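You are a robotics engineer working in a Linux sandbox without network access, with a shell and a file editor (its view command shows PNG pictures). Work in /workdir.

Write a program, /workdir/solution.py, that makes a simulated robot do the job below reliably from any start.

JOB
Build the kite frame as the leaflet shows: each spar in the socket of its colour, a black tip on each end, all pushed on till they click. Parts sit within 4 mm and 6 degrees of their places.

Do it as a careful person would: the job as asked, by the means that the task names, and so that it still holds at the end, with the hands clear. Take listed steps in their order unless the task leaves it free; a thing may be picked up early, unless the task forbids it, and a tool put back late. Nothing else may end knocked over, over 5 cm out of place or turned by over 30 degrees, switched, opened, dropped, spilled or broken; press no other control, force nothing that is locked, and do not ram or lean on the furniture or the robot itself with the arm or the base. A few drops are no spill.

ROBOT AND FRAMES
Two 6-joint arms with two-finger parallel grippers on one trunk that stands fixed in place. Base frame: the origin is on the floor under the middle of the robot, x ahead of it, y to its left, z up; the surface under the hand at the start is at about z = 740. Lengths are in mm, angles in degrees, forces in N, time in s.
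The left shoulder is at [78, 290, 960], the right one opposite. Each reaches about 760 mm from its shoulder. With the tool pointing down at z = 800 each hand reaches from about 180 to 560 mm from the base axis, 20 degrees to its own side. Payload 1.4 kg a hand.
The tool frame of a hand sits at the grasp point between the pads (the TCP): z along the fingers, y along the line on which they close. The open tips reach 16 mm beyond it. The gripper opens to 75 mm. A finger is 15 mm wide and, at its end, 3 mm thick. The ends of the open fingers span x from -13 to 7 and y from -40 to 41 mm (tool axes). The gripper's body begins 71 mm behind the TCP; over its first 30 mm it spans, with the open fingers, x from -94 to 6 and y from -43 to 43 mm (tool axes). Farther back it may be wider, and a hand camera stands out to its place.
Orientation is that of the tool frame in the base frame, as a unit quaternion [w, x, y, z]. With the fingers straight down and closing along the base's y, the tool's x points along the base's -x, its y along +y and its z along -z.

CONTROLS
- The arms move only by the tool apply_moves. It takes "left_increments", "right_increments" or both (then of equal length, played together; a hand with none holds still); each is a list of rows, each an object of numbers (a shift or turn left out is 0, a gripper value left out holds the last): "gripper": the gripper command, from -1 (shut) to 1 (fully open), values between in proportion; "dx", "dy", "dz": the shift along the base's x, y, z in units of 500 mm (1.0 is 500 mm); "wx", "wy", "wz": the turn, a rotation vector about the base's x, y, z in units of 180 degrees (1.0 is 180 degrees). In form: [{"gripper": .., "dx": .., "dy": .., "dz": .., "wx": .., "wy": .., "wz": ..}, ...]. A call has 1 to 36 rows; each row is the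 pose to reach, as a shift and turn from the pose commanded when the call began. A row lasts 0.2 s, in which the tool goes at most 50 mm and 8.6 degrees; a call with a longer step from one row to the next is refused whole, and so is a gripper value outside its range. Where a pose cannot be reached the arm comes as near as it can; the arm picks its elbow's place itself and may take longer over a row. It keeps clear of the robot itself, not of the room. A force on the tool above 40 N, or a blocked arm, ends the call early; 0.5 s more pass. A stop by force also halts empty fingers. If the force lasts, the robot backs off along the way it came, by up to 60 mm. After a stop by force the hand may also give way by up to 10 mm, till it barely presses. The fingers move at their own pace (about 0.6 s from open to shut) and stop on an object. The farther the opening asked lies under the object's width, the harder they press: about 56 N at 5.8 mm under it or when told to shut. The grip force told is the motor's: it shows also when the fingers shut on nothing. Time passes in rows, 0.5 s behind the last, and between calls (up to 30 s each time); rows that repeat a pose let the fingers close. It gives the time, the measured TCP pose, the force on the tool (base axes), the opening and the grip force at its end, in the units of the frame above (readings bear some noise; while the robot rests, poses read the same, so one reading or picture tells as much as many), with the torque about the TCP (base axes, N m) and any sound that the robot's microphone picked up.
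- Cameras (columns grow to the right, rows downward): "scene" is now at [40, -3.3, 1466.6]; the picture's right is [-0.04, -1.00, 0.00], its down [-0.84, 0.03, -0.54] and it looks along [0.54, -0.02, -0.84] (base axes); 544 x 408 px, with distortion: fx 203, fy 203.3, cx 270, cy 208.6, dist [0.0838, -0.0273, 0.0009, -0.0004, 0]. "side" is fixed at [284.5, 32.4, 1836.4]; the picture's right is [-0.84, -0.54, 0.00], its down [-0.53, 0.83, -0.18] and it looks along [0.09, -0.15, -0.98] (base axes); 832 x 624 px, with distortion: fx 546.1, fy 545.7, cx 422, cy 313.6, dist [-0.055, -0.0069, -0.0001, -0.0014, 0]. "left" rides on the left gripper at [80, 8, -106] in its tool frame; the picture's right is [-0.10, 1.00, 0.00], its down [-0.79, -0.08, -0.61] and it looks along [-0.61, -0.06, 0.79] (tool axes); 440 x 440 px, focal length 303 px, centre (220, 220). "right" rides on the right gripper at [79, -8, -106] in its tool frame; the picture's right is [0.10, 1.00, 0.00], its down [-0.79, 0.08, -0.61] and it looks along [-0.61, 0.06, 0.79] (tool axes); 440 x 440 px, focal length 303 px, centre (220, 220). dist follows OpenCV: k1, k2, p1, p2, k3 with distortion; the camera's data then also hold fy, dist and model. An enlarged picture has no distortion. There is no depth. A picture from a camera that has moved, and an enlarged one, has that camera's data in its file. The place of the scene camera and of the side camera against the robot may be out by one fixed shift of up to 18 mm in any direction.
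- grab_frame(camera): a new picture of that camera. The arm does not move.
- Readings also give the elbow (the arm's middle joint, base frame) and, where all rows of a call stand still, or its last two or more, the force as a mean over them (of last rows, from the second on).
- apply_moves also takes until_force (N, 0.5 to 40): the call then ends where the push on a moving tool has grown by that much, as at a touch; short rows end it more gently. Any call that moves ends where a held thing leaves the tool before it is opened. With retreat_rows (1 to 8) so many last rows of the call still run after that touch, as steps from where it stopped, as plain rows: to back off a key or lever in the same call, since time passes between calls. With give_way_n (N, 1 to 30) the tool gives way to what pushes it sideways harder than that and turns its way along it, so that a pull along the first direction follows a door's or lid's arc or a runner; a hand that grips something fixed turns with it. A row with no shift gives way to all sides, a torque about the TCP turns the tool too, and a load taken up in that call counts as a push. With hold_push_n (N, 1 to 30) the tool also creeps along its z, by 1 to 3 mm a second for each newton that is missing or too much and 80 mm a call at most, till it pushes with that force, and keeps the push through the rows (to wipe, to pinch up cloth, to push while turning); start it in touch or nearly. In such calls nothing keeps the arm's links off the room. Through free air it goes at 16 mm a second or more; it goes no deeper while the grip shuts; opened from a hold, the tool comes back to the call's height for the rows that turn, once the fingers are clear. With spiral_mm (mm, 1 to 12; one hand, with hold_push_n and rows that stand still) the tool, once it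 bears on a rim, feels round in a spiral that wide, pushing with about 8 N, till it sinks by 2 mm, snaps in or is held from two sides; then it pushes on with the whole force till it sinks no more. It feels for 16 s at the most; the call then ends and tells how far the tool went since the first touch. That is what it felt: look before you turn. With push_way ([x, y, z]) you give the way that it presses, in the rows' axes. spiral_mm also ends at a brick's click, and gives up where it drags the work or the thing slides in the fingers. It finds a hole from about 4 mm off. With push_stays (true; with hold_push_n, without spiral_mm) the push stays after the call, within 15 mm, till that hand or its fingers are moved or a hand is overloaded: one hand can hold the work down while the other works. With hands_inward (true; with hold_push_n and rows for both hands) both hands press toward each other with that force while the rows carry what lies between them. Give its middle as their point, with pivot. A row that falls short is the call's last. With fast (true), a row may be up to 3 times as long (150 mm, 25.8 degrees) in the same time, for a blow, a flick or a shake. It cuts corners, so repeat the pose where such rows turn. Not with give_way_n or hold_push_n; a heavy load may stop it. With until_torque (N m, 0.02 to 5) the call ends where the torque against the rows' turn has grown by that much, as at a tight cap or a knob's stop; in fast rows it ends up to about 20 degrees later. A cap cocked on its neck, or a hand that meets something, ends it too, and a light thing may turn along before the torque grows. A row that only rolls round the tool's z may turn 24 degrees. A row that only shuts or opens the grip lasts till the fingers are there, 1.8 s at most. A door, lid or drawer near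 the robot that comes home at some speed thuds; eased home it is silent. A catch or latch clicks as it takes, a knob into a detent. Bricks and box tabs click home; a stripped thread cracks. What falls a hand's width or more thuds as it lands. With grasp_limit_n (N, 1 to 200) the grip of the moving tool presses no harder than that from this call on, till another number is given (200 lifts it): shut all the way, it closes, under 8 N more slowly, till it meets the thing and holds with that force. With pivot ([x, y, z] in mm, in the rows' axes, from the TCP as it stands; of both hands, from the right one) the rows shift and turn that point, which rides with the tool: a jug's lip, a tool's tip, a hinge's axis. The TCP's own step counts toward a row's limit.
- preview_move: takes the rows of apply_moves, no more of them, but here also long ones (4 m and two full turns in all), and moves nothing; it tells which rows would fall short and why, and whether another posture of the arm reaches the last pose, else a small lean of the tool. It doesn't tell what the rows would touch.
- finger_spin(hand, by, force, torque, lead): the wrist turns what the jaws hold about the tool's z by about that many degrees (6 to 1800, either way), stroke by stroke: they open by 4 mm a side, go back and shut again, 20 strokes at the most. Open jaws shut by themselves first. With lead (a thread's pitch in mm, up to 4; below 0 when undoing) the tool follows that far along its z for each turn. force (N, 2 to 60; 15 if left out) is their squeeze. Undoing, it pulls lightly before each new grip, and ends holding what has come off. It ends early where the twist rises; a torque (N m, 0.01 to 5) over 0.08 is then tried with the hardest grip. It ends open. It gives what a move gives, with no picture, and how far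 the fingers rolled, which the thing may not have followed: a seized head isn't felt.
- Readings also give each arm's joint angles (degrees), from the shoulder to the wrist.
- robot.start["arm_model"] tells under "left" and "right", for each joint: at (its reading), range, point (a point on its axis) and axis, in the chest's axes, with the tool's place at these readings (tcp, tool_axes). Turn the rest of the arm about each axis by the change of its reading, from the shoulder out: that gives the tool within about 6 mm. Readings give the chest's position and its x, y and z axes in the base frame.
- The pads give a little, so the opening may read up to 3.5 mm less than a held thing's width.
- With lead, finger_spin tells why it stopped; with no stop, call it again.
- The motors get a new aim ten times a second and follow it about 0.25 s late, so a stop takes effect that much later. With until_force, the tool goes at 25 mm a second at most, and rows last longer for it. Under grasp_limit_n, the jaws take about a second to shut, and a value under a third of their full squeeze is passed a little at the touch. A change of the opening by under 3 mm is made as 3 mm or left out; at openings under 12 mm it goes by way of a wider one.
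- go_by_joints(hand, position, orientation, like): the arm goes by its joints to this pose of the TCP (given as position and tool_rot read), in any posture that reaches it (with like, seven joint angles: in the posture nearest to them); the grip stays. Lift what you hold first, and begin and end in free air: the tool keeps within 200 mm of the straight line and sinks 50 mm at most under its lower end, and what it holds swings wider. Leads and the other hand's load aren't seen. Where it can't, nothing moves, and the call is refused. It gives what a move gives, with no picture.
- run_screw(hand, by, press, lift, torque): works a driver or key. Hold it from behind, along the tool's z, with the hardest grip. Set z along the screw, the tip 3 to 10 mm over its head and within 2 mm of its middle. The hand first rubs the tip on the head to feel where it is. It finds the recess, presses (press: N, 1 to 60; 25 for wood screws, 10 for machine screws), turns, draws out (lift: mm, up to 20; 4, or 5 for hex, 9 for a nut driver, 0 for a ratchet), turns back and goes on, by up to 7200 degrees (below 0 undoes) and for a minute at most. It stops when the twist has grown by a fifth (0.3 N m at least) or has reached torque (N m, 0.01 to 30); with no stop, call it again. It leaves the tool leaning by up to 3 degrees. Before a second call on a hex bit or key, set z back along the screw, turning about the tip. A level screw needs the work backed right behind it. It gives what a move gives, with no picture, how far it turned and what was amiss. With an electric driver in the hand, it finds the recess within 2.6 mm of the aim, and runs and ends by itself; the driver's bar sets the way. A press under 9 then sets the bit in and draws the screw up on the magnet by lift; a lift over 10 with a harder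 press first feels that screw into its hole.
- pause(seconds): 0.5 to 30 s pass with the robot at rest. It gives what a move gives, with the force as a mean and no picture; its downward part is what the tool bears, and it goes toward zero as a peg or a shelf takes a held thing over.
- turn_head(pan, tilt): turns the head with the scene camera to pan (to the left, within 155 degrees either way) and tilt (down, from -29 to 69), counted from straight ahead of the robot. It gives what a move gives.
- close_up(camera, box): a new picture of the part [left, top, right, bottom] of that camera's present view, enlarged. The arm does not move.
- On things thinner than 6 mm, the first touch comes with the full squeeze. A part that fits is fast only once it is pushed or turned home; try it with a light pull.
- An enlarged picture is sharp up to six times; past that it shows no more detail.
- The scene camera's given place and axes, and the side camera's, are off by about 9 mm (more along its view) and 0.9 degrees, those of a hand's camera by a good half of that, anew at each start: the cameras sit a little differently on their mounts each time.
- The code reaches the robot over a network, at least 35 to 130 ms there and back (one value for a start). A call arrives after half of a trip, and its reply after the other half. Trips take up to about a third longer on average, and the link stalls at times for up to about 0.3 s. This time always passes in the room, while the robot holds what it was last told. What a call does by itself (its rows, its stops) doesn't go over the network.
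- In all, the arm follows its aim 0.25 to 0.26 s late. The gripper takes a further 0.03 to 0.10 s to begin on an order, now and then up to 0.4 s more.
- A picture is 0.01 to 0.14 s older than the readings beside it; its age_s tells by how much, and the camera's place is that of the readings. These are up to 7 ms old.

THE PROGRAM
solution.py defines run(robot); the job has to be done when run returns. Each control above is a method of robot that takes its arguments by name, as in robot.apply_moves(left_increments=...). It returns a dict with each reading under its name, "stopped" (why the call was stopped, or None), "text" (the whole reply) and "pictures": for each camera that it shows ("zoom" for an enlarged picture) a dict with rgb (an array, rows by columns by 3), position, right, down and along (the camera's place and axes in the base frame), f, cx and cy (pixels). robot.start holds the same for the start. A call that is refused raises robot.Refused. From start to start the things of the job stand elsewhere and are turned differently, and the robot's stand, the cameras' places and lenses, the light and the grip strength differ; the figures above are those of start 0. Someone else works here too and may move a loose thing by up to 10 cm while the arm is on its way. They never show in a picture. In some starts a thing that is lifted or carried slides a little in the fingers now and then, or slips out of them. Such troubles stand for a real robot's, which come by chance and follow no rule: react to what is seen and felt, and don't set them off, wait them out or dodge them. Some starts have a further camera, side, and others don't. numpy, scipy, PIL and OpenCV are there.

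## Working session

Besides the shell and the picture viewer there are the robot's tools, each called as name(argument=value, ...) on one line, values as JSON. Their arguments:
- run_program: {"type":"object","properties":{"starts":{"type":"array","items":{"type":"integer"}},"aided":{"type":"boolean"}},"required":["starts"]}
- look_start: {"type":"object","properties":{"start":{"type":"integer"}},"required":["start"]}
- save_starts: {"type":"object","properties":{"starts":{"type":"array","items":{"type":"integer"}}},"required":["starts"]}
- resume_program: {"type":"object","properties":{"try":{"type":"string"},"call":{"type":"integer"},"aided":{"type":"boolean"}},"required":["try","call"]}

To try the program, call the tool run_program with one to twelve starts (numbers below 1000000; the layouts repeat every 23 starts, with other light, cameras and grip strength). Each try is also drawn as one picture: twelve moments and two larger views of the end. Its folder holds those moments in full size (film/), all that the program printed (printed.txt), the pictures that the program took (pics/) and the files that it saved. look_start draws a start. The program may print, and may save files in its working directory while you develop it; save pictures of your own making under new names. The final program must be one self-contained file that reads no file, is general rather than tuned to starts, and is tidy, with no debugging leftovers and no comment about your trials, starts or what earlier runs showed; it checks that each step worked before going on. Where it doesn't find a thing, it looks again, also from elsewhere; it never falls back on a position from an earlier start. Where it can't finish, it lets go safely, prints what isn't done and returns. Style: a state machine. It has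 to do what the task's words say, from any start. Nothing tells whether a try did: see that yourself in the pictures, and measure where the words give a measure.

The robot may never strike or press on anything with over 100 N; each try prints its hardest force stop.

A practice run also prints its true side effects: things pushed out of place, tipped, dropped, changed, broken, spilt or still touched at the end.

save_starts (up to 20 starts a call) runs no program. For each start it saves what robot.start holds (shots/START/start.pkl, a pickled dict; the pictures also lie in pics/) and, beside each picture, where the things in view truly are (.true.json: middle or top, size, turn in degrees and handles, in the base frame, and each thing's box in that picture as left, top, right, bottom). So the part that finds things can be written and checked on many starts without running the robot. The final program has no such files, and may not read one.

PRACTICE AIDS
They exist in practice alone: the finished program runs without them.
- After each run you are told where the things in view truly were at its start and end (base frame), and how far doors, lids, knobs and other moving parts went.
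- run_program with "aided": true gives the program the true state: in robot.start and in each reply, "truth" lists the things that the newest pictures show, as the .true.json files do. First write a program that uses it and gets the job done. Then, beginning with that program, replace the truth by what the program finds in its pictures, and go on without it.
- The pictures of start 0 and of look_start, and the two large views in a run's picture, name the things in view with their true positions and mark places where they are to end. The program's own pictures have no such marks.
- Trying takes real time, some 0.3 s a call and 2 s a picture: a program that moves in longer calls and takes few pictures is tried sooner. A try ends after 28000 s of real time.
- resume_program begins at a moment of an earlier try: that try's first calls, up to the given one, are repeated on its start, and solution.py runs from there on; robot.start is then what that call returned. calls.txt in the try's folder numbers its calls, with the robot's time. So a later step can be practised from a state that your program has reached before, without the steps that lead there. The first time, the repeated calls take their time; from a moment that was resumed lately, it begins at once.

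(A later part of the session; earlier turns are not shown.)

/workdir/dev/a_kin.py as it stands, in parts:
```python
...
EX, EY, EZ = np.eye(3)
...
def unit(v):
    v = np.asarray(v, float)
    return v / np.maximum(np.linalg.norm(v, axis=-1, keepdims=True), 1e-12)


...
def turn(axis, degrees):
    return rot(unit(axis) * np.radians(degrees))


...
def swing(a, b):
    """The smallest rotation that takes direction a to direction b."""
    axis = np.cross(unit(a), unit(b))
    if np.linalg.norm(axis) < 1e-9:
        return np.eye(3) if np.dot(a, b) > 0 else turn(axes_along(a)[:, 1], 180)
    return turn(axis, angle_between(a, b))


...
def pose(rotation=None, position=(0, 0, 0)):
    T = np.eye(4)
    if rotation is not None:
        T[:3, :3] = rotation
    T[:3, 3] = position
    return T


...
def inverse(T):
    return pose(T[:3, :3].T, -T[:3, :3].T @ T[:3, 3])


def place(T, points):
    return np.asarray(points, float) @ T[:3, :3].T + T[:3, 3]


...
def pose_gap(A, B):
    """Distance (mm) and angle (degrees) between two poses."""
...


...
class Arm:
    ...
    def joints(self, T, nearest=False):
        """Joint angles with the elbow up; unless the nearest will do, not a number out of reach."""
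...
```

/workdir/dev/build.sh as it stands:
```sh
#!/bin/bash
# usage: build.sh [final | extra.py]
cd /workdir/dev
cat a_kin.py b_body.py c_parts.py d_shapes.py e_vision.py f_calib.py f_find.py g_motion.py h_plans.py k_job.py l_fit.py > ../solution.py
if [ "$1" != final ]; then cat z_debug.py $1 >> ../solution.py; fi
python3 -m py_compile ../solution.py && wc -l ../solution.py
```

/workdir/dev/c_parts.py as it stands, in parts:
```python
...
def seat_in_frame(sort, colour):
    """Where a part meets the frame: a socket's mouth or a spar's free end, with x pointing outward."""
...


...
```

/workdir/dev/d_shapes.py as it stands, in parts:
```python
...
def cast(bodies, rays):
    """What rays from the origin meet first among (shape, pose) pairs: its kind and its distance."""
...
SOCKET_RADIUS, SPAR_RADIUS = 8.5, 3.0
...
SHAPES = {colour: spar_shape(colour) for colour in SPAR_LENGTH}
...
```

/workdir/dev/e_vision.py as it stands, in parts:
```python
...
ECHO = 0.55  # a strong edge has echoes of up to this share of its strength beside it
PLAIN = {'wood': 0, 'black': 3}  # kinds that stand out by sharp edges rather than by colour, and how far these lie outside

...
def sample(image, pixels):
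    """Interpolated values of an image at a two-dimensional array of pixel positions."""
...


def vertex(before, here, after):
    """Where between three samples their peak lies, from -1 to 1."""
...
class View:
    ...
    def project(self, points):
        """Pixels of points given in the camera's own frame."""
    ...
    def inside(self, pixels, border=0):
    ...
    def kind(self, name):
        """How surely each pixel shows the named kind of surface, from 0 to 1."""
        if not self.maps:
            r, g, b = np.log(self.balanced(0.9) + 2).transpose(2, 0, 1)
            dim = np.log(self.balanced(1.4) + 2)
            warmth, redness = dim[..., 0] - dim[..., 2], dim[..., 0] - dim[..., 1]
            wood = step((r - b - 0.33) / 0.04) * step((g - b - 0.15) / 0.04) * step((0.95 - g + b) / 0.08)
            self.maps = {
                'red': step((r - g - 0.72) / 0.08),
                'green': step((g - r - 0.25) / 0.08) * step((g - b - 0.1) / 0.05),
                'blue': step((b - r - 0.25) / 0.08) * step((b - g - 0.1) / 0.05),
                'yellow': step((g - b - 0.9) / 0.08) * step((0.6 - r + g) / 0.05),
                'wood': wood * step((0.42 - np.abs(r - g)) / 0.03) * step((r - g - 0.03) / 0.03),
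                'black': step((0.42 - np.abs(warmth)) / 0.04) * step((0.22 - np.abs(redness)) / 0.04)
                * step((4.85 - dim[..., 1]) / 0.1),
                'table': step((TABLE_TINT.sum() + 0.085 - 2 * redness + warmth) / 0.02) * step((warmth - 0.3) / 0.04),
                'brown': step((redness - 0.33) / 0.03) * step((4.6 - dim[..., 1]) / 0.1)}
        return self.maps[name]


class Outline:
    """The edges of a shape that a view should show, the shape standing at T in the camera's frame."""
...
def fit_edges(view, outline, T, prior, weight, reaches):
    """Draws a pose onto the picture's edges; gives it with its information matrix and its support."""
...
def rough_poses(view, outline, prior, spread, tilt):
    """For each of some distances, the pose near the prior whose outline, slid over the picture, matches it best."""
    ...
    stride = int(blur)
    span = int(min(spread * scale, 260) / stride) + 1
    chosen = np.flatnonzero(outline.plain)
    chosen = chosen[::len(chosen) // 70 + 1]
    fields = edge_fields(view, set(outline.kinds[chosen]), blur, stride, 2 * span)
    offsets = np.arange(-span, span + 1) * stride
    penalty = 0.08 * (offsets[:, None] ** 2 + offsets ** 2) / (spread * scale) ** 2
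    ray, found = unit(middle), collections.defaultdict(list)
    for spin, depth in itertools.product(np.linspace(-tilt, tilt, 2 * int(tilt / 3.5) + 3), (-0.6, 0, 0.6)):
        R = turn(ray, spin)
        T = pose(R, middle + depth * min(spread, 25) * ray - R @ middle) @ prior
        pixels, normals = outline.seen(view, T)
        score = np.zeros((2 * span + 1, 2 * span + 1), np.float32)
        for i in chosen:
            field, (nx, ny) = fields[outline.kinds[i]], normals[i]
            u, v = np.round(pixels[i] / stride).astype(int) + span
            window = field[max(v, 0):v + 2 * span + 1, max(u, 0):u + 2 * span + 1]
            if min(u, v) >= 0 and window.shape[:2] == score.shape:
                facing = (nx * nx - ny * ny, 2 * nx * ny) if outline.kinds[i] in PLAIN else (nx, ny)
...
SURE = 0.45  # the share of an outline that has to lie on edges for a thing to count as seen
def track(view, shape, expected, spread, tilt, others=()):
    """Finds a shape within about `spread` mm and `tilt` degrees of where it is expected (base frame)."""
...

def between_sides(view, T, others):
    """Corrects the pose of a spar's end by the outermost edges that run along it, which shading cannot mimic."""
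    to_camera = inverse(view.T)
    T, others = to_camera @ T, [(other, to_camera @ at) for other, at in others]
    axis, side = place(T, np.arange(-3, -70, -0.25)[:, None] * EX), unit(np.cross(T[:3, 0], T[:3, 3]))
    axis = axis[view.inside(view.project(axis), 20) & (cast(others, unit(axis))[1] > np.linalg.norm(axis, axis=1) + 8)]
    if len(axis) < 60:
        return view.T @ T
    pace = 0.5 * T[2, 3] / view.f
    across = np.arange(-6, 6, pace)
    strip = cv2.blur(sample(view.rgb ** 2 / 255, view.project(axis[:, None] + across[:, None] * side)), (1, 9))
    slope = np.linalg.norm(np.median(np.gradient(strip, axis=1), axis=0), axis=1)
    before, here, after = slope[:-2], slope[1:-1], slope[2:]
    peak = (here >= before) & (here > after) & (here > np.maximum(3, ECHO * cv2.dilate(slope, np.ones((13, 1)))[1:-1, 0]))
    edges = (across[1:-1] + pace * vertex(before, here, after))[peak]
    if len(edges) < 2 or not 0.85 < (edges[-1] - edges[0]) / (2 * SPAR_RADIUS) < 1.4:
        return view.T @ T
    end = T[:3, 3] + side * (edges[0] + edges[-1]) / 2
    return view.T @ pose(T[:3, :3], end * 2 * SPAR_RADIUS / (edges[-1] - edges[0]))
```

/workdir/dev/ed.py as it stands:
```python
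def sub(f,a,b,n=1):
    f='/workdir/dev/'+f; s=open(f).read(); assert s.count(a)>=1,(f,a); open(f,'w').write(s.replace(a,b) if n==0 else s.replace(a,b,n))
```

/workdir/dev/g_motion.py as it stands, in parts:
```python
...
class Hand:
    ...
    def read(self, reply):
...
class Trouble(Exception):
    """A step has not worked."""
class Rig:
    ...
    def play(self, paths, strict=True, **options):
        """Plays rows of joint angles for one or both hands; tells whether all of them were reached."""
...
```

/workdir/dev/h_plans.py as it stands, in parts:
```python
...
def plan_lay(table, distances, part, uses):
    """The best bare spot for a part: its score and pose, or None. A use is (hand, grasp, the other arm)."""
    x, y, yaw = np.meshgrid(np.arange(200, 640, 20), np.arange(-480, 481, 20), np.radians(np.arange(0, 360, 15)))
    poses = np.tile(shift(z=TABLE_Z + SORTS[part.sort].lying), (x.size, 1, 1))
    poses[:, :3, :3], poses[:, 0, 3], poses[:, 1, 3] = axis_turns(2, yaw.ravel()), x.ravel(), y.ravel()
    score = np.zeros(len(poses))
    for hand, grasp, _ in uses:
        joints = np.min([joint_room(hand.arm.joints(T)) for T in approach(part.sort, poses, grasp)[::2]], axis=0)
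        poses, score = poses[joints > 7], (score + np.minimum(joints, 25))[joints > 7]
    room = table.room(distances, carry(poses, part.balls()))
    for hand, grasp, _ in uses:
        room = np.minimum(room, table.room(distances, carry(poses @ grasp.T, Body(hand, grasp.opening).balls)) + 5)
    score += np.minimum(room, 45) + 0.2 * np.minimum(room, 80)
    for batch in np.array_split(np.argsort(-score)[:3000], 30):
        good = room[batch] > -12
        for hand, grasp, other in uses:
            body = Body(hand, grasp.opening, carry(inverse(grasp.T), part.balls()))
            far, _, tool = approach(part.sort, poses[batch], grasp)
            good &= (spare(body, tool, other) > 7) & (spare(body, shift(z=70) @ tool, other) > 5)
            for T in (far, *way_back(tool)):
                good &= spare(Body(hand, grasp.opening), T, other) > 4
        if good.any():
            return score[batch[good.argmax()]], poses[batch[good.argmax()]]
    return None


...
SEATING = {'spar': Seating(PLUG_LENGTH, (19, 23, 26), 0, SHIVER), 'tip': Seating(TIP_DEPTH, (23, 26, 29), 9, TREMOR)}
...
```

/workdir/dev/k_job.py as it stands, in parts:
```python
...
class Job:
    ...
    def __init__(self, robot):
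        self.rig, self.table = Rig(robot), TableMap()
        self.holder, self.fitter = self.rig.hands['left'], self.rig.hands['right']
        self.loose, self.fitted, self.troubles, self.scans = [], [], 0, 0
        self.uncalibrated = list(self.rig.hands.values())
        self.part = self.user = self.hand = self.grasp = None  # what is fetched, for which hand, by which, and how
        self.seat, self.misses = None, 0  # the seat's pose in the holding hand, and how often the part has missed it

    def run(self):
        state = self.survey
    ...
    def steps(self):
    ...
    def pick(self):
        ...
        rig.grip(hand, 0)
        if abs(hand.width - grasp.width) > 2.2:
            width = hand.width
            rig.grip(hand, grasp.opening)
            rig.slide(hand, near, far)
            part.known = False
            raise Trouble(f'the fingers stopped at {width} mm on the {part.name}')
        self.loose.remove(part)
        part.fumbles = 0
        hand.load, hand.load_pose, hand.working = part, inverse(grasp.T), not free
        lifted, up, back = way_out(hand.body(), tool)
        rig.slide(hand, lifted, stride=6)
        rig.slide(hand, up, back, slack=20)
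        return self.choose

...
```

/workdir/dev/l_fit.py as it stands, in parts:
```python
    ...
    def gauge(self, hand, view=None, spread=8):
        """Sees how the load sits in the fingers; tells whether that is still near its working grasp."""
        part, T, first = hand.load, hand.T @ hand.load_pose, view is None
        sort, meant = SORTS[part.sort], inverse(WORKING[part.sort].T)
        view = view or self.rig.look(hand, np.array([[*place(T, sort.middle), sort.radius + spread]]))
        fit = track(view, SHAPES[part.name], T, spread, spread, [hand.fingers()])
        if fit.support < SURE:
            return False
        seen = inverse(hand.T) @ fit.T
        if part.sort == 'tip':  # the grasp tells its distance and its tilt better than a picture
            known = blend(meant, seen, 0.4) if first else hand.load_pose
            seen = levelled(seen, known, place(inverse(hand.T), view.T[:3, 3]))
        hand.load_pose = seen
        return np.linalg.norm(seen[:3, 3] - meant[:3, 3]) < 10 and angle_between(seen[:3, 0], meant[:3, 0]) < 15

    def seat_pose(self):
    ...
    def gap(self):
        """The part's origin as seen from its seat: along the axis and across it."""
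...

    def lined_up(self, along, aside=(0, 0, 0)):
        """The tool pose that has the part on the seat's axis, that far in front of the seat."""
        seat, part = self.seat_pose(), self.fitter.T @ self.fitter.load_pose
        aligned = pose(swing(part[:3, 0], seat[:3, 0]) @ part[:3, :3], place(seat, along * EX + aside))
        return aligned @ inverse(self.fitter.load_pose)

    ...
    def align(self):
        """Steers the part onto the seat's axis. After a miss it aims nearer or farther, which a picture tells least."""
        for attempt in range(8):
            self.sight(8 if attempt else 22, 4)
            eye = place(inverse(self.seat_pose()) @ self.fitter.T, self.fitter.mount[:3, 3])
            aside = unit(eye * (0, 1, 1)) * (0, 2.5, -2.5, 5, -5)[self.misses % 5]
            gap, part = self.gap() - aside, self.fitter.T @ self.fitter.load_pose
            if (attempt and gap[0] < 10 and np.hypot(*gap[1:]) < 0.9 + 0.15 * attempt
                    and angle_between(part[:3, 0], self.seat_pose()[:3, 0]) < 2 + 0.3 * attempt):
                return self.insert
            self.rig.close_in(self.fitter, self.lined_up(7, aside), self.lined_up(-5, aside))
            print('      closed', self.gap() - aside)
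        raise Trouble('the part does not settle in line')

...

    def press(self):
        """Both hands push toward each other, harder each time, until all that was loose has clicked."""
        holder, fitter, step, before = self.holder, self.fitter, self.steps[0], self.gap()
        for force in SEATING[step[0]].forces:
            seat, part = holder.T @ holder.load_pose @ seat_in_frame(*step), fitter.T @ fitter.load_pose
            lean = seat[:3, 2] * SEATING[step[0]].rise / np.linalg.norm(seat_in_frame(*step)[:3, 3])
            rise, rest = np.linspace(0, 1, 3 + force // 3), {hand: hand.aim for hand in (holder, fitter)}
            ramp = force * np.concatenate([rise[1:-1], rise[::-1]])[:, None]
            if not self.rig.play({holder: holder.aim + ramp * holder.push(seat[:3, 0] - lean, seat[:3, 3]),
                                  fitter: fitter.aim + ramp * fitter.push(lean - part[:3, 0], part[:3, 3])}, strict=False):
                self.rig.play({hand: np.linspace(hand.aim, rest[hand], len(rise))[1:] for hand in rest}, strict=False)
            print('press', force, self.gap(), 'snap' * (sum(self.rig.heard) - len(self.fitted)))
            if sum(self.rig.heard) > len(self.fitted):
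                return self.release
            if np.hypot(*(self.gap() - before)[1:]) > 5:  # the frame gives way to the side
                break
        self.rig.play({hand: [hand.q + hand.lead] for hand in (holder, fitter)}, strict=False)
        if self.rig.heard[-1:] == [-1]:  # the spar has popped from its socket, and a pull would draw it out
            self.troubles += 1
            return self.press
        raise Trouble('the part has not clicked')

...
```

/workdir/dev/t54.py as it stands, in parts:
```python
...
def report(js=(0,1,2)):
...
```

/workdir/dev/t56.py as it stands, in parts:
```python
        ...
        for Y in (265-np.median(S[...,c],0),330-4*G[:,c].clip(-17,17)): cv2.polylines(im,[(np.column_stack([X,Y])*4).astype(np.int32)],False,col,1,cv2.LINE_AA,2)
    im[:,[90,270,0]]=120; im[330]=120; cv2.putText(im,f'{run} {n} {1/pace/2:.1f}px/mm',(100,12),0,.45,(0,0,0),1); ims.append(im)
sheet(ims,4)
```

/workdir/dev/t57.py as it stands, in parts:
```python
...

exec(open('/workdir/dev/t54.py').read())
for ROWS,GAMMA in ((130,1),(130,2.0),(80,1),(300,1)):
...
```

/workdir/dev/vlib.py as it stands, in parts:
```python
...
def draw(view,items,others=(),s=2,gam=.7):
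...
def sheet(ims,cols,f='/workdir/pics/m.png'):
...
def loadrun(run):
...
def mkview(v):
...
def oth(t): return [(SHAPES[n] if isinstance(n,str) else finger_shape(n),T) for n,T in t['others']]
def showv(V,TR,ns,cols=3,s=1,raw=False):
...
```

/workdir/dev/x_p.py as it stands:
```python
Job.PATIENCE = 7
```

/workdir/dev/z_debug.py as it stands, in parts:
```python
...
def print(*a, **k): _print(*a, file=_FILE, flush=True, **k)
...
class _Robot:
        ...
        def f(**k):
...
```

```bash
cd /workdir/dev; export OMP_NUM_THREADS=1 OPENBLAS_NUM_THREADS=1; cp l_fit.py bak/l_fit_033.py; python3 - <<'E'
from ed import sub
s=open('l_fit.py').read()
a=s.index('    def press(self):'); b=s.index("            print('press', force")
s=s[:a]+'''    def straightening(self, tilt):
        """The change of the fitting arm's joints that turns the seated part to lean by `tilt` toward its camera."""
        hand, seat = self.fitter, self.seat_pose()
        part = hand.T @ hand.load_pose
        R = swing(part[:3, 0], seat[:3, :3] @ unit(EX + np.radians(tilt) * self.eye()))
        pivot = place(part, SEATING[hand.load.sort].depth / 2 * EX)
        return hand.arm.joints(pose(R, pivot - R @ pivot) @ hand.T, nearest=True) - hand.q

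    def press(self):
        """Both hands push toward each other, each time harder and at another angle, until all that was loose has clicked."""
        holder, fitter, step, before = self.holder, self.fitter, self.steps[0], self.gap()
        for force, tilt in zip(SEATING[step[0]].forces, (0, -3, 3)):
            seat, part = holder.T @ holder.load_pose @ seat_in_frame(*step), fitter.T @ fitter.load_pose
            lean = seat[:3, 2] * SEATING[step[0]].rise / np.linalg.norm(seat_in_frame(*step)[:3, 3])
            rest = {holder: holder.aim, fitter: fitter.aim + self.straightening(tilt)}
            push = {holder: holder.push(seat[:3, 0] - lean, seat[:3, 3]), fitter: fitter.push(lean - part[:3, 0], part[:3, 3])}
            for level in (force, 0):
                self.rig.play({hand: np.linspace(hand.aim, rest[hand] + level * push[hand], 3 + force // 3)[1:] for hand in rest},
                              strict=False)
                a = (inverse(self.seat_pose()) @ fitter.T @ fitter.load_pose)[:3, 0]; print('   level', level, self.gap(), np.degrees([a @ self.eye(), a @ np.cross(EX, self.eye())]), 'snap' * (sum(self.rig.heard) - len(self.fitted)))
'''+s[b:]
open('l_fit.py','w').write(s)
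sub('l_fit.py',"""            eye = place(inverse(self.seat_pose()) @ self.fitter.T, self.fitter.mount[:3, 3])
            aside = unit(eye * (0, 1, 1)) * (0,""","""            aside = self.eye() * (0,""")
sub('l_fit.py',"""    def lined_up(self""",'''    def eye(self):
        """The way from the seat's axis to the fitting hand's camera, in the seat's frame."""
        return unit(place(inverse(self.seat_pose()) @ self.fitter.T, self.fitter.mount[:3, 3]) * (0, 1, 1))

    def lined_up(self''')
E
grep -n "def swing" -A8 a_kin.py; ./build.sh x_p.py; for s in 137 142; do grep -B8 -A3 "seat is not seen" /workdir/runs/033*$s/log.txt | cut -c1-120; done;  grep -B8 -A30 "held thing left" /workdir/runs/033*140/log.txt | cut -c1-120 | grep -v "^      v"
```

```text
39:def swing(a, b):
40-    """The smallest rotation that takes direction a to direction b."""
41-    axis = np.cross(unit(a), unit(b))
42-    if np.linalg.norm(axis) < 1e-9:
43-        return np.eye(3) if np.dot(a, b) > 0 else turn(axes_along(a)[:, 1], 180)
44-    return turn(axis, angle_between(a, b))
45-
46-
47-def axes_along(x, up=EZ):
1760 ../solution.py
      v78 tip 0.87 d [-3.4  1.3  2.7] a 0.4
      v78 tip 0.57 d [ 3.8 -1.5  1.2] a 3.2
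    width 12.8
[324 t=653] present   
      v79 tip 0.91 d [1.1 1.  2.8] a 0.0
      v80 cross 0.75 d [-0.3 -0.  -0.4] a 0.1
      v81 tip 0.74 d [-0.8 -0.8  1. ] a 1.7
      v81 end 0.42 d [2.7 0.1 1.6] a 3.4
present: the seat is not seen
[330 t=668] recover   
[334 t=676] present   
      v82 tip 1.02 d [-1.2  0.1  3.2] a 1.3
      v83 cross 0.70 d [1.5 0.  0.4] a 0.1
      v84 tip 0.71 d [0.2 0.3 0. ] a 1.6
      v84 end 0.37 d [0.6 0.5 2.4] a 3.1
present: the seat is not seen
[339 t=685] recover   
[343 t=693] present   
      v85 tip 1.00 d [-1.2 -0.6  2.7] a 1.1
      v56 red 0.84 d [ 2.1 -7.3  3.9] a 2.8
      v57 red 0.89 d [ 1.4  3.1 -0.5] a 0.2
    width 4.3
[251 t=506] present   
      v58 red 0.95 d [-1.  -0.9 -0.9] a 0.4
      v59 cross 0.77 d [ 0.4 -0.  -0. ] a 0.2
      v60 red 0.88 d [0.3 0.5 0.3] a 0.4
      v60 cross 0.38 d [-1.   1.7 -8. ] a 2.5
present: the seat is not seen
[256 t=518] recover   
[260 t=525] present   
      v61 red 0.93 d [-0.   0.3 -0.2] a 0.5
seen [-13.4   0.3  -0.6]
[284 t=566] press   
   >> 285 None ['heard: snap']
press 19 [-15.8   0.8  -1.8] snap
[285 t=571] release   
[288 t=576] plan tip [ 289.2 -130.8  747. ] 
    grasp working 0.0s
[288 t=576] pick tip [ 289.2 -130.8  747. ] right
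   >> 289 stopped in row 19 (left hand): the held thing left the tool; the commanded pose is now the measured one ['hear
pick: a move was cut short: stopped in row 19 (left hand): the held thing left the tool; the commanded pose is now the m
[289 t=580] recover   
[289 t=580] inspect cross [333.9 279.9 755. ] 
    at [337.7 239.7 753.9] axis [9.9 1.2 0.4] support 0.77
[292 t=582] plan cross [337.7 239.7 753.9] 
    grasp working 0.0s
[292 t=582] pick cross [337.7 239.7 753.9] left
    width 6.9
[300 t=600] plan tip [ 289.2 -130.8  747. ] 
    grasp working 0.0s
[300 t=600] pick tip [ 289.2 -130.8  747. ] right
    width 12.7
[309 t=618] present   
      closed [14.4  1.8  3.6]
[316 t=636] align   
      closed [6.7 0.4 0.8]
      closed [ 7.5  0.4 -1.4]
```

```bash
cd /workdir/dev; export OMP_NUM_THREADS=1 OPENBLAS_NUM_THREADS=1; python3 - <<'E'
from ed import sub
sub('k_job.py',"""        self.seat, self.misses = None, 0  # the seat's pose in the holding hand, and how often the part has missed it
""","""        self.seat, self.misses = None, 0  # the seat's pose in the holding hand, and how often the part has missed it
        self.clicks = 0  # how many joints were fast when the last part was picked up
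""")
sub('k_job.py',"        part.fumbles = 0\n","        part.fumbles, self.clicks = 0, sum(rig.heard)\n")
sub('l_fit.py',"""        self.rig.play({hand: [hand.q + hand.lead] for hand in (holder, fitter)}, strict=False)
        if self.rig.heard[-1:] == [-1]:  # the spar has popped from its socket, and a pull would draw it out
""","""        if sum(self.rig.heard) > self.clicks:  # what is still loose has popped out earlier, on another spar
            return self.release
        self.rig.play({hand: [hand.q + hand.lead] for hand in (holder, fitter)}, strict=False)
        if sum(self.rig.heard) < self.clicks:  # the spar has popped from its socket, and a pull would draw it out
""")
E
./build.sh x_p.py; python3 - <<'E'
exec(open('/workdir/dev/vlib.py').read())
ims=[]
for run,ns in (('033*137',(81,84,87)),('033*142',(60,63))):
    V,TR=loadrun(run)
    for n in ns:
        showv(V,TR,[n],1); ims.append(np.array(Image.open('/workdir/pics/m.png')))
sheet(ims,3)
E
```

```text
1763 ../solution.py
```

View /workdir/pics/m.png

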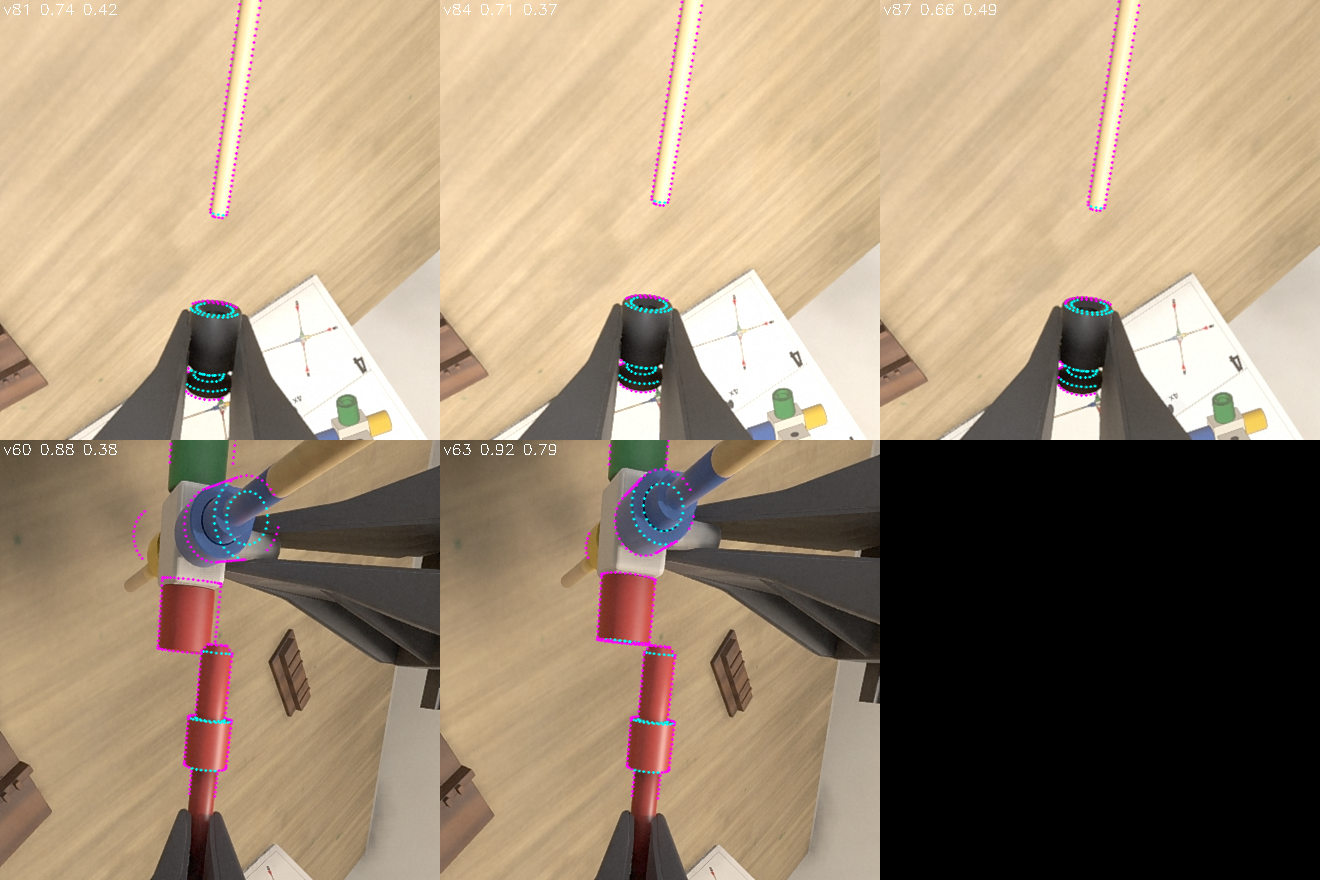

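```bash
cd /workdir/dev; export OMP_NUM_THREADS=1 OPENBLAS_NUM_THREADS=1; python3 - <<'E'
from ed import sub
sub('e_vision.py',"""            self.maps = {
""","""            wood *= step((0.42 - np.abs(r - g)) / 0.03) * step((r - g - 0.03) / 0.03)
            glare = step((cv2.GaussianBlur(self.rgb[..., 0], (0, 0), 0.9) - 240) / 3) * step((r - b - 0.1) / 0.03)
            self.maps = {
""")
sub('e_vision.py',"""'wood': wood * step((0.42 - np.abs(r - g)) / 0.03) * step((r - g - 0.03) / 0.03),""","""'wood': np.maximum(wood, glare * step((0.42 - np.abs(r - g)) / 0.03)),""")
sub('e_vision.py',"""    for spin, depth in itertools.product(np.linspace(-tilt, tilt, 2 * int(tilt / 3.5) + 3), (-0.6, 0, 0.6)):
        R = turn(ray, spin)
        T = pose(R, middle + depth * min(spread, 25) * ray - R @ middle) @ prior""","""    depths = 0.6 * min(spread, 25) * np.array((-1, 0, 1, -2, 2)[:5 if spread > 35 else 3])
    for spin, depth in itertools.product(np.linspace(-tilt, tilt, 2 * int(tilt / 3.5) + 3), depths):
        R = turn(ray, spin)
        T = pose(R, middle + depth * ray - R @ middle) @ prior""")
E
cat > t61.py <<'E'
# re-track the seat looks of runs with the lowest support
exec(open('/workdir/dev/vlib.py').read()); np.set_printoptions(precision=1)
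A=[]
for d in sorted(sum((glob.glob(f'/workdir/runs/{r}*') for r in sys.argv[2:]),[])):
    D=pickle.load(open(d+'/tracks.pkl','rb')); V,TR=D['views'],D['tracks']
    A+=[(t['support'],d[-12:],t,V[t['view']]) for t in TR if t['name'] in('end','cross') and len(t['others'])==3]
A.sort(key=lambda a:a[0])
for s,d,t,v in A[:int(sys.argv[1])]:
    v=mkview(v); t0=time.time(); f=track(v,SHAPES[t['name']],t['expected'],t['spread'],t['tilt'],oth(t)); ray=unit(t['expected'][:3,3]-v.T[:3,3])
    print(d,t['view'],t['name'],t['state'],'%.2f -> %.2f'%(s,f.support),'depth %.0f -> %.0f'%((t['T']-t['expected'])[:3,3]@ray,(f.T-t['expected'])[:3,3]@ray),'%.1fs'%(time.time()-t0))
E
python3 t61.py 24 033 032
```

```text
032_start131 173 end align 0.26 -> 0.25 depth -3 -> 4 0.2s
033_start137 84 end present 0.37 -> 0.67 depth -1 -> -2 0.3s
033_start142 60 cross present 0.38 -> 0.38 depth -2 -> -2 0.5s
032_start131 137 end align 0.40 -> 0.42 depth -3 -> 2 0.2s
033_start137 81 end present 0.42 -> 0.68 depth -0 -> -1 0.3s
033_start137 98 end present 0.46 -> 0.67 depth -1 -> -2 0.2s
033_start135 93 end present 0.47 -> 0.74 depth 12 -> -3 0.2s
032_start131 136 end align 0.47 -> 0.52 depth -7 -> -7 0.1s
033_start135 96 end align 0.47 -> 0.75 depth 0 -> 1 0.1s
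032_start131 184 end align 0.48 -> 0.70 depth -6 -> -7 0.2s
033_start137 87 end present 0.49 -> 0.67 depth -1 -> -2 0.3s
033_start140 100 end insert 0.52 -> 0.52 depth 0 -> 0 0.1s
032_start131 96 end align 0.53 -> 0.68 depth -3 -> -24 0.1s
033_start137 99 end align 0.53 -> 0.67 depth -1 -> -1 0.1s
033_start135 94 end align 0.53 -> 0.75 depth 5 -> 6 0.1s
032_start128 33 cross present 0.53 -> 0.60 depth -21 -> -21 0.4s
032_start131 206 end align 0.54 -> 0.69 depth -6 -> -4 0.1s
032_start131 86 end align 0.55 -> 0.49 depth -2 -> -8 0.1s
032_start131 162 end align 0.55 -> 0.69 depth -6 -> -9 0.1s
032_start131 29 cross present 0.55 -> 0.73 depth -11 -> -17 0.3s
032_start131 87 end align 0.55 -> 0.49 depth -6 -> -6 0.2s
032_start131 107 end align 0.55 -> 0.43 depth -3 -> -10 0.1s
032_start131 141 end align 0.56 -> 0.52 depth -25 -> 19 0.1s
033_start135 81 end present 0.56 -> 0.67 depth 20 -> 21 0.2s
```

```bash
cd /workdir/dev; export OMP_NUM_THREADS=1 OPENBLAS_NUM_THREADS=1; grep "v63 \|v60 " /workdir/runs/033*142/log.txt; python3 - <<'E'
from ed import sub
sub('e_vision.py','''    """Corrects the pose of a spar's end by the outermost edges that run along it, which shading cannot mimic."""''','''    """The pose of a spar's end as told by the outermost edges along it, which shading cannot mimic; or None."""''')
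sub('e_vision.py',"    if len(axis) < 60:\n        return view.T @ T","    if len(axis) < 60:\n        return None")
sub('e_vision.py',"< 1.4:\n        return view.T @ T","< 1.4:\n        return None")
E
cat > t62.py <<'E'
exec(open('/workdir/dev/vlib.py').read()); np.set_printoptions(precision=1)
n=0
for d in sorted(sum((glob.glob(f'/workdir/runs/{r}*') for r in sys.argv[1:]),[])):
    D=pickle.load(open(d+'/tracks.pkl','rb')); V,TR=D['views'],D['tracks']
    for t in TR:
        if t['name']=='end':
            v=mkview(V[t['view']]); B=between_sides(v,t['T'],oth(t)); n+=1
            if B is None or pose_gap(B,t['T'])[0]>8: print(d[-12:],t['view'],t['state'],'%.2f'%t['support'],None if B is None else round((B-t['T'])[:3,3]@unit(B[:3,3]-v.T[:3,3])))
print(n)
V,TR=loadrun('033*142'); t=[t for t in TR if t['view']==60][1]; v=mkview(V[60]); C=inverse(v.T); o=[(a,C@b) for a,b in oth(t)]; u=[t for t in TR if t['view']==63][1]; true=inverse(V[63]['T'])@u['T']
print('true-prior',true[:3,3]-(C@t['expected'])[:3,3],pose_gap(true,C@t['expected']))
for T in rough_poses(v,Outline(v,SHAPES['cross'],C@t['expected'],o),C@t['expected'],40,14)[0]: print(T[:3,3]-true[:3,3],pose_gap(T,true))
E
python3 t62.py 033
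```

```text
      v60 red 0.88 d [0.3 0.5 0.3] a 0.4
      v60 cross 0.38 d [-1.   1.7 -8. ] a 2.5
      v63 red 0.92 d [ 0.1 -0.3 -0.4] a 0.6
      v63 cross 0.79 d [-19.4   1.1  -2.8] a 6.9
033_start129 65 present 0.91 -62
033_start129 71 present 0.88 -20
033_start129 72 align 0.80 -33
033_start131 68 present 0.86 -52
033_start131 69 align 0.83 -38
033_start131 76 present 0.59 -23
033_start131 79 insert 0.71 21
033_start131 91 present 0.66 None
033_start131 103 present 0.70 -63
033_start134 73 present 0.95 -12
033_start134 79 present 0.93 -14
033_start135 67 present 0.77 -68
033_start135 68 align 0.72 -40
033_start135 71 insert 0.79 -37
033_start135 81 present 0.56 -28
033_start135 93 present 0.47 -22
033_start136 68 present 0.91 -17
033_start136 84 present 0.69 -30
033_start139 103 present 0.63 9
033_start140 80 present 0.89 -12
033_start140 94 present 0.62 -28
033_start140 108 present 0.67 -31
033_start140 120 present 0.67 -41
033_start142 72 present 0.92 -16
033_start143 72 present 0.96 -9
033_start143 78 present 0.92 -9
033_start143 85 present 0.94 -11
033_start143 98 present 0.68 -24
292
true-prior [-10.1  -8.1  16.4] (20.868878134063525, 6.980301051125149)
[  3.   16.8 -28.4] (33.11965073571284, 6.980301051125149)
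[  3.2   8.4 -15.9] (18.29501576319545, 6.980301051125149)
[ 2.9  0.8 -3. ] (4.264193564479025, 6.980301051125149)
[  3.8  23.6 -41.8] (48.15087794445565, 6.980301051125149)
[ 3.2 -5.9 10.4] (12.398262240934434, 7.125649464861272)
```

```bash
cd /workdir/dev; export OMP_NUM_THREADS=1 OPENBLAS_NUM_THREADS=1; cat > t63.py <<'E'
exec(open('/workdir/dev/vlib.py').read()); np.set_printoptions(precision=1)
V,TR=loadrun('033*142'); t=[t for t in TR if t['view']==60][1]; v=mkview(V[60]); C=inverse(v.T); o=[(a,C@b) for a,b in oth(t)]; prior=C@t['expected']
weight = np.diag(np.repeat([3 / 40, 3 / np.radians(14)], 3) ** 2)
starts,blur=rough_poses(v,Outline(v,SHAPES['cross'],prior,o),prior,40,14); print(blur)
for T in starts:
    s=''
    for reaches in ((3 * blur, 2 * blur), (1.5 * blur, 4), (3, 2.5)):
        T,_,sup=fit_edges(v,Outline(v,SHAPES['cross'],T,o),T,prior,weight,reaches); s+=f' {T[:3,3]-prior[:3,3]} {pose_gap(T,prior)[1]:.0f} {sup:.2f} |'
    print(s)
ims=[]
for run,ns in (('033*129',(65,66,71,72)),('033*131',(68,69,79,91)),('033*135',(67,68,71,81))):
    V,TR=loadrun(run)
    for n in ns:
        v=mkview(V[n]); t=[t for t in TR if t['view']==n and t['name']=='end'][0]; B=between_sides(v,t['T'],oth(t))
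        im=draw(v,[(SHAPES['end'],t['T'],(255,0,255))]+([] if B is None else [(SHAPES['end'],B,(0,0,255))]),oth(t),s=1,gam=1.3)[:330,60:400].copy(); cv2.putText(im,f'{run} {n}',(3,14),0,.5,(255,0,0),1); ims.append(im)
sheet(ims,4)
E
python3 t63.py
```

```text
2.260415035038442
 [ -7.5   8.  -10.9] 1 0.28 | [ -7.5   8.4 -11.7] 1 0.29 | [ -7.4   9.  -12.9] 1 0.30 |
 [-7.9  1.8 -2.1] 2 0.35 | [-8.   1.5 -1.1] 3 0.36 | [-8.   1.6 -1.3] 3 0.38 |
 [-8.5 -5.6  9.6] 4 0.33 | [-8.9 -6.9 12.5] 5 0.36 | [-8.9 -7.2 13.8] 6 0.34 |
 [-7.6  8.2 -9.9] 5 0.28 | [-7.7  7.8 -8.9] 6 0.23 | [ -7.5   8.6 -10.7] 5 0.24 |
 [-6.8 -6.7 14.2] 7 0.13 | [-7.1 -6.9 16.3] 6 0.19 | [-7.1 -6.8 18.2] 7 0.26 |
```

View /workdir/pics/m.png

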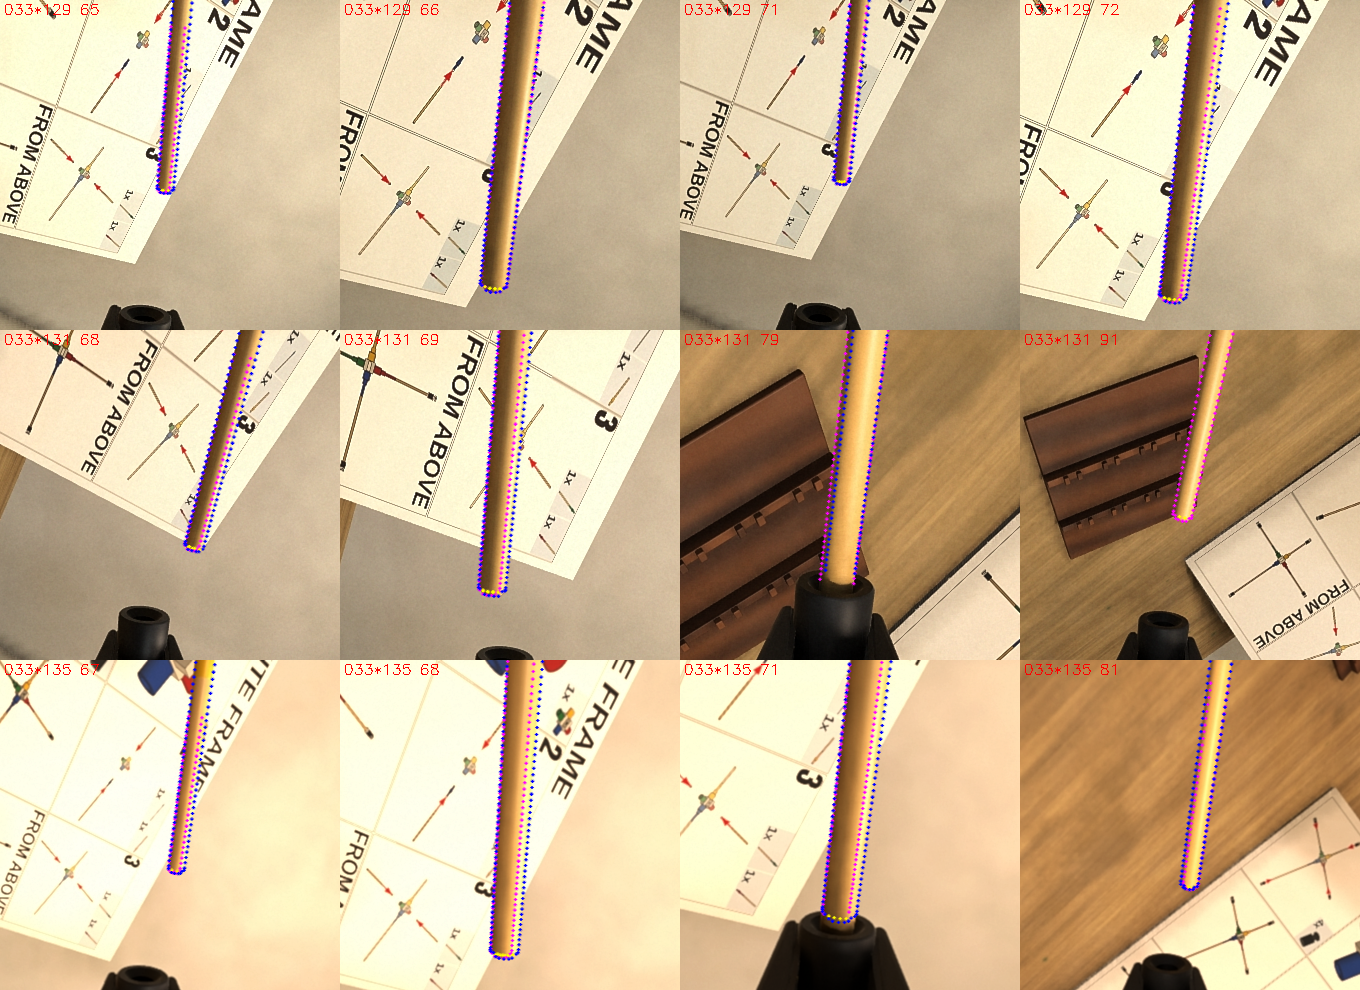

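```bash
cd /workdir/dev; export OMP_NUM_THREADS=1 OPENBLAS_NUM_THREADS=1; python3 - <<'E'
from ed import sub
s=open('e_vision.py').read()
s=s[:s.index('def between_sides')]+'''def between_sides(view, seen, others):
    """Corrects the pose of a spar's end by the outermost edges that run along it, which shading cannot mimic."""
    to_camera = inverse(view.T)
    T, others = to_camera @ seen, [(other, to_camera @ at) for other, at in others]
    axis, side = place(T, np.arange(-3, -70, -0.25)[:, None] * EX), unit(np.cross(T[:3, 0], T[:3, 3]))
    axis = axis[view.inside(view.project(axis), 20) & (cast(others, unit(axis))[1] > np.linalg.norm(axis, axis=1) + 8)]
    if len(axis) < 60:
        return seen
    pace = 0.5 * T[2, 3] / view.f
    across = np.arange(-7, 7, pace)
    light = cv2.blur(sample(view.rgb ** 2, view.project(axis[:, None] + across[:, None] * side)), (1, 9))
    slope = np.linalg.norm(np.median(np.gradient(light, axis=1), axis=0), axis=1)
    least = np.maximum(6 * np.sqrt(np.median(light, axis=(0, 2))), ECHO * cv2.dilate(slope, np.ones((13, 1)))[:, 0])
    before, here, after = slope[:-2], slope[1:-1], slope[2:]
    edges = (across[1:-1] + pace * vertex(before, here, after))[(here >= before) & (here > after) & (here > least[1:-1])]
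    widening = np.ptp(edges) / (2 * SPAR_RADIUS) if len(edges) else 0
    if not 0.94 < widening < 1.6:
        return seen
    return view.T @ pose(T[:3, :3], (T[:3, 3] + side * (edges[0] + edges[-1]) / 2) / widening)
'''
open('e_vision.py','w').write(s)
sub('l_fit.py',"""        if fit.support < SURE:
            raise Trouble('the seat is not seen')""","""        if fit.support < SURE * (1 if step[0] == 'spar' else 0.8):  # one side of a spar is often lost in glare
            raise Trouble('the seat is not seen')""")
E
python3 t62.py 033 2>&1 | grep -v present | head -12;  python3 - <<'E'
__name__='x'
exec(open('/workdir/dev/t54.py').read()); report((2,))
V,TR=loadrun('033*142'); t=[t for t in TR if t['view']==60][1]; v=mkview(V[60]); C=inverse(v.T); o=[(a,C@b) for a,b in oth(t)]; prior=C@t['expected']
weight = np.diag(np.repeat([3 / 40, 3 / np.radians(14)], 3) ** 2)
starts,blur=rough_poses(v,Outline(v,SHAPES['cross'],prior,o),prior,40,14)
for plan in (((5*blur,4*blur),(3 * blur, 2 * blur), (1.5 * blur, 4), (3, 2.5)),((3*blur,3*blur,3*blur,2 * blur), (1.5 * blur, 4), (3, 2.5))):
  for T in starts:
    for reaches in plan: T,_,sup=fit_edges(v,Outline(v,SHAPES['cross'],T,o),T,prior,weight,reaches)
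    print(f' {T[:3,3]-prior[:3,3]} {pose_gap(T,prior)[1]:.0f} {sup:.2f} |',end='')
  print()
E
```

```text
033_start129 72 align 0.80 -33
033_start131 69 align 0.83 -38
033_start135 68 align 0.72 -40
033_start135 71 insert 0.79 -37
292
true-prior [-10.1  -8.1  16.4] (20.868878134063525, 6.980301051125149)
[  3.   16.8 -28.4] (33.11965073571284, 6.980301051125149)
[  3.2   8.4 -15.9] (18.29501576319545, 6.980301051125149)
[ 2.9  0.8 -3. ] (4.264193564479025, 6.980301051125149)
[  3.8  23.6 -41.8] (48.15087794445565, 6.980301051125149)
[ 3.2 -5.9 10.4] (12.398262240934434, 7.125649464861272)
step 4 43
   2 seen [-12.    0.   -0.    2.1] [0.6 1.3 0.4 0.5] in -0.3 +- 1.5 [-2.6 2.3] tilt -0.3 0.4 missed [-35, -25, -24, -6, -3, -3, -3, -3, -2, -2, -2, -2, -2, -2, -2, -2, -2, -1, -1, 2]
step 5 33
   2 seen [-12.2  -0.2  -0.1   2.4] [1.2 1.1 0.4 0.4] in 0.3 +- 1.9 [-1.6 6.0] tilt 0.1 0.3 missed [-10, -9, -9, -8, -2, -2, -1, 0, 2]
step 6 26
   2 seen [-12.2  -0.1  -0.1   2.3] [1.1 1.2 0.4 0.6] in -0.4 +- 1.0 [-2.1 2.5] tilt 0.0 0.4 missed [-10, -1, -1, 3]
step 7 28
   2 seen [-11.2   0.1   0.2   2.4] [1.  1.1 0.3 0.3] in -0.6 +- 1.2 [-3.3 2.3] tilt -0.1 0.2 missed [-30, 0, 0, 0, 1, 2]
 [-9.  -0.2  4.3] 6 0.45 | [-9.2 -4.6 15. ] 10 0.50 | [-9.1 -3.2 11.6] 9 0.44 | [-8.3  0.7  1.8] 4 0.34 | [-9.3 -4.9 16.9] 7 0.81 |
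 [-8.2  4.2 -1. ] 6 0.33 | [-8.   1.6 -1.5] 3 0.36 | [-8.9 -7.7 13.5] 7 0.35 | [-8.5  3.4  1.8] 10 0.37 | [-6.5 -1.5  7.5] 10 0.38 |
```

```bash
cd /workdir/dev; export OMP_NUM_THREADS=1 OPENBLAS_NUM_THREADS=1; python3 - <<'E'
from ed import sub
sub('e_vision.py',"        for reaches in ((3 * blur, 2 * blur), (1.5 * blur, 4), (3, 2.5)):","        for reaches in ((5 * blur, 4 * blur), (3 * blur, 2 * blur), (1.5 * blur, 4), (3, 2.5))[spread <= WIDE:]:")
sub('e_vision.py',"[:5 if spread > 35 else 3]","[:5 if spread > WIDE else 3]")
sub('e_vision.py',"PLAIN = {","WIDE = 35  # a search wider than so many mm tries more distances, and begins more coarsely\nPLAIN = {")
E
cat > t64.py <<'E'
# re-track all first looks at a seat
exec(open('/workdir/dev/vlib.py').read()); A=[]
for d in sorted(sum((glob.glob(f'/workdir/runs/{r}*') for r in sys.argv[1:]),[])):
    D=pickle.load(open(d+'/tracks.pkl','rb')); V,TR=D['views'],D['tracks']
    for t in TR:
        if t['spread']>35 and len(t['others'])==3:
            v=mkview(V[t['view']]); f=track(v,SHAPES[t['name']],t['expected'],t['spread'],t['tilt'],oth(t)); a,b=t['T'],f.T
            if t['name']=='end': a,b=(between_sides(v,T,oth(t)) for T in (a,b))
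            A.append((t['support'],f.support))
            if pose_gap(a,b)[0]>8 or f.support<.55: print(d[-12:],t['view'],t['name'],'%.2f -> %.2f'%A[-1],np.round(pose_gap(a,b)))
print(len(A),np.mean(A,0))
E
python3 t64.py 033; ./build.sh x_p.py
```

```text
033_start134 73 end 0.95 -> 0.95 [21.  1.]
033_start134 79 end 0.93 -> 0.93 [21.  1.]
033_start142 60 cross 0.38 -> 0.81 [19.  9.]
107 [0.76 0.77]
1767 ../solution.py
```

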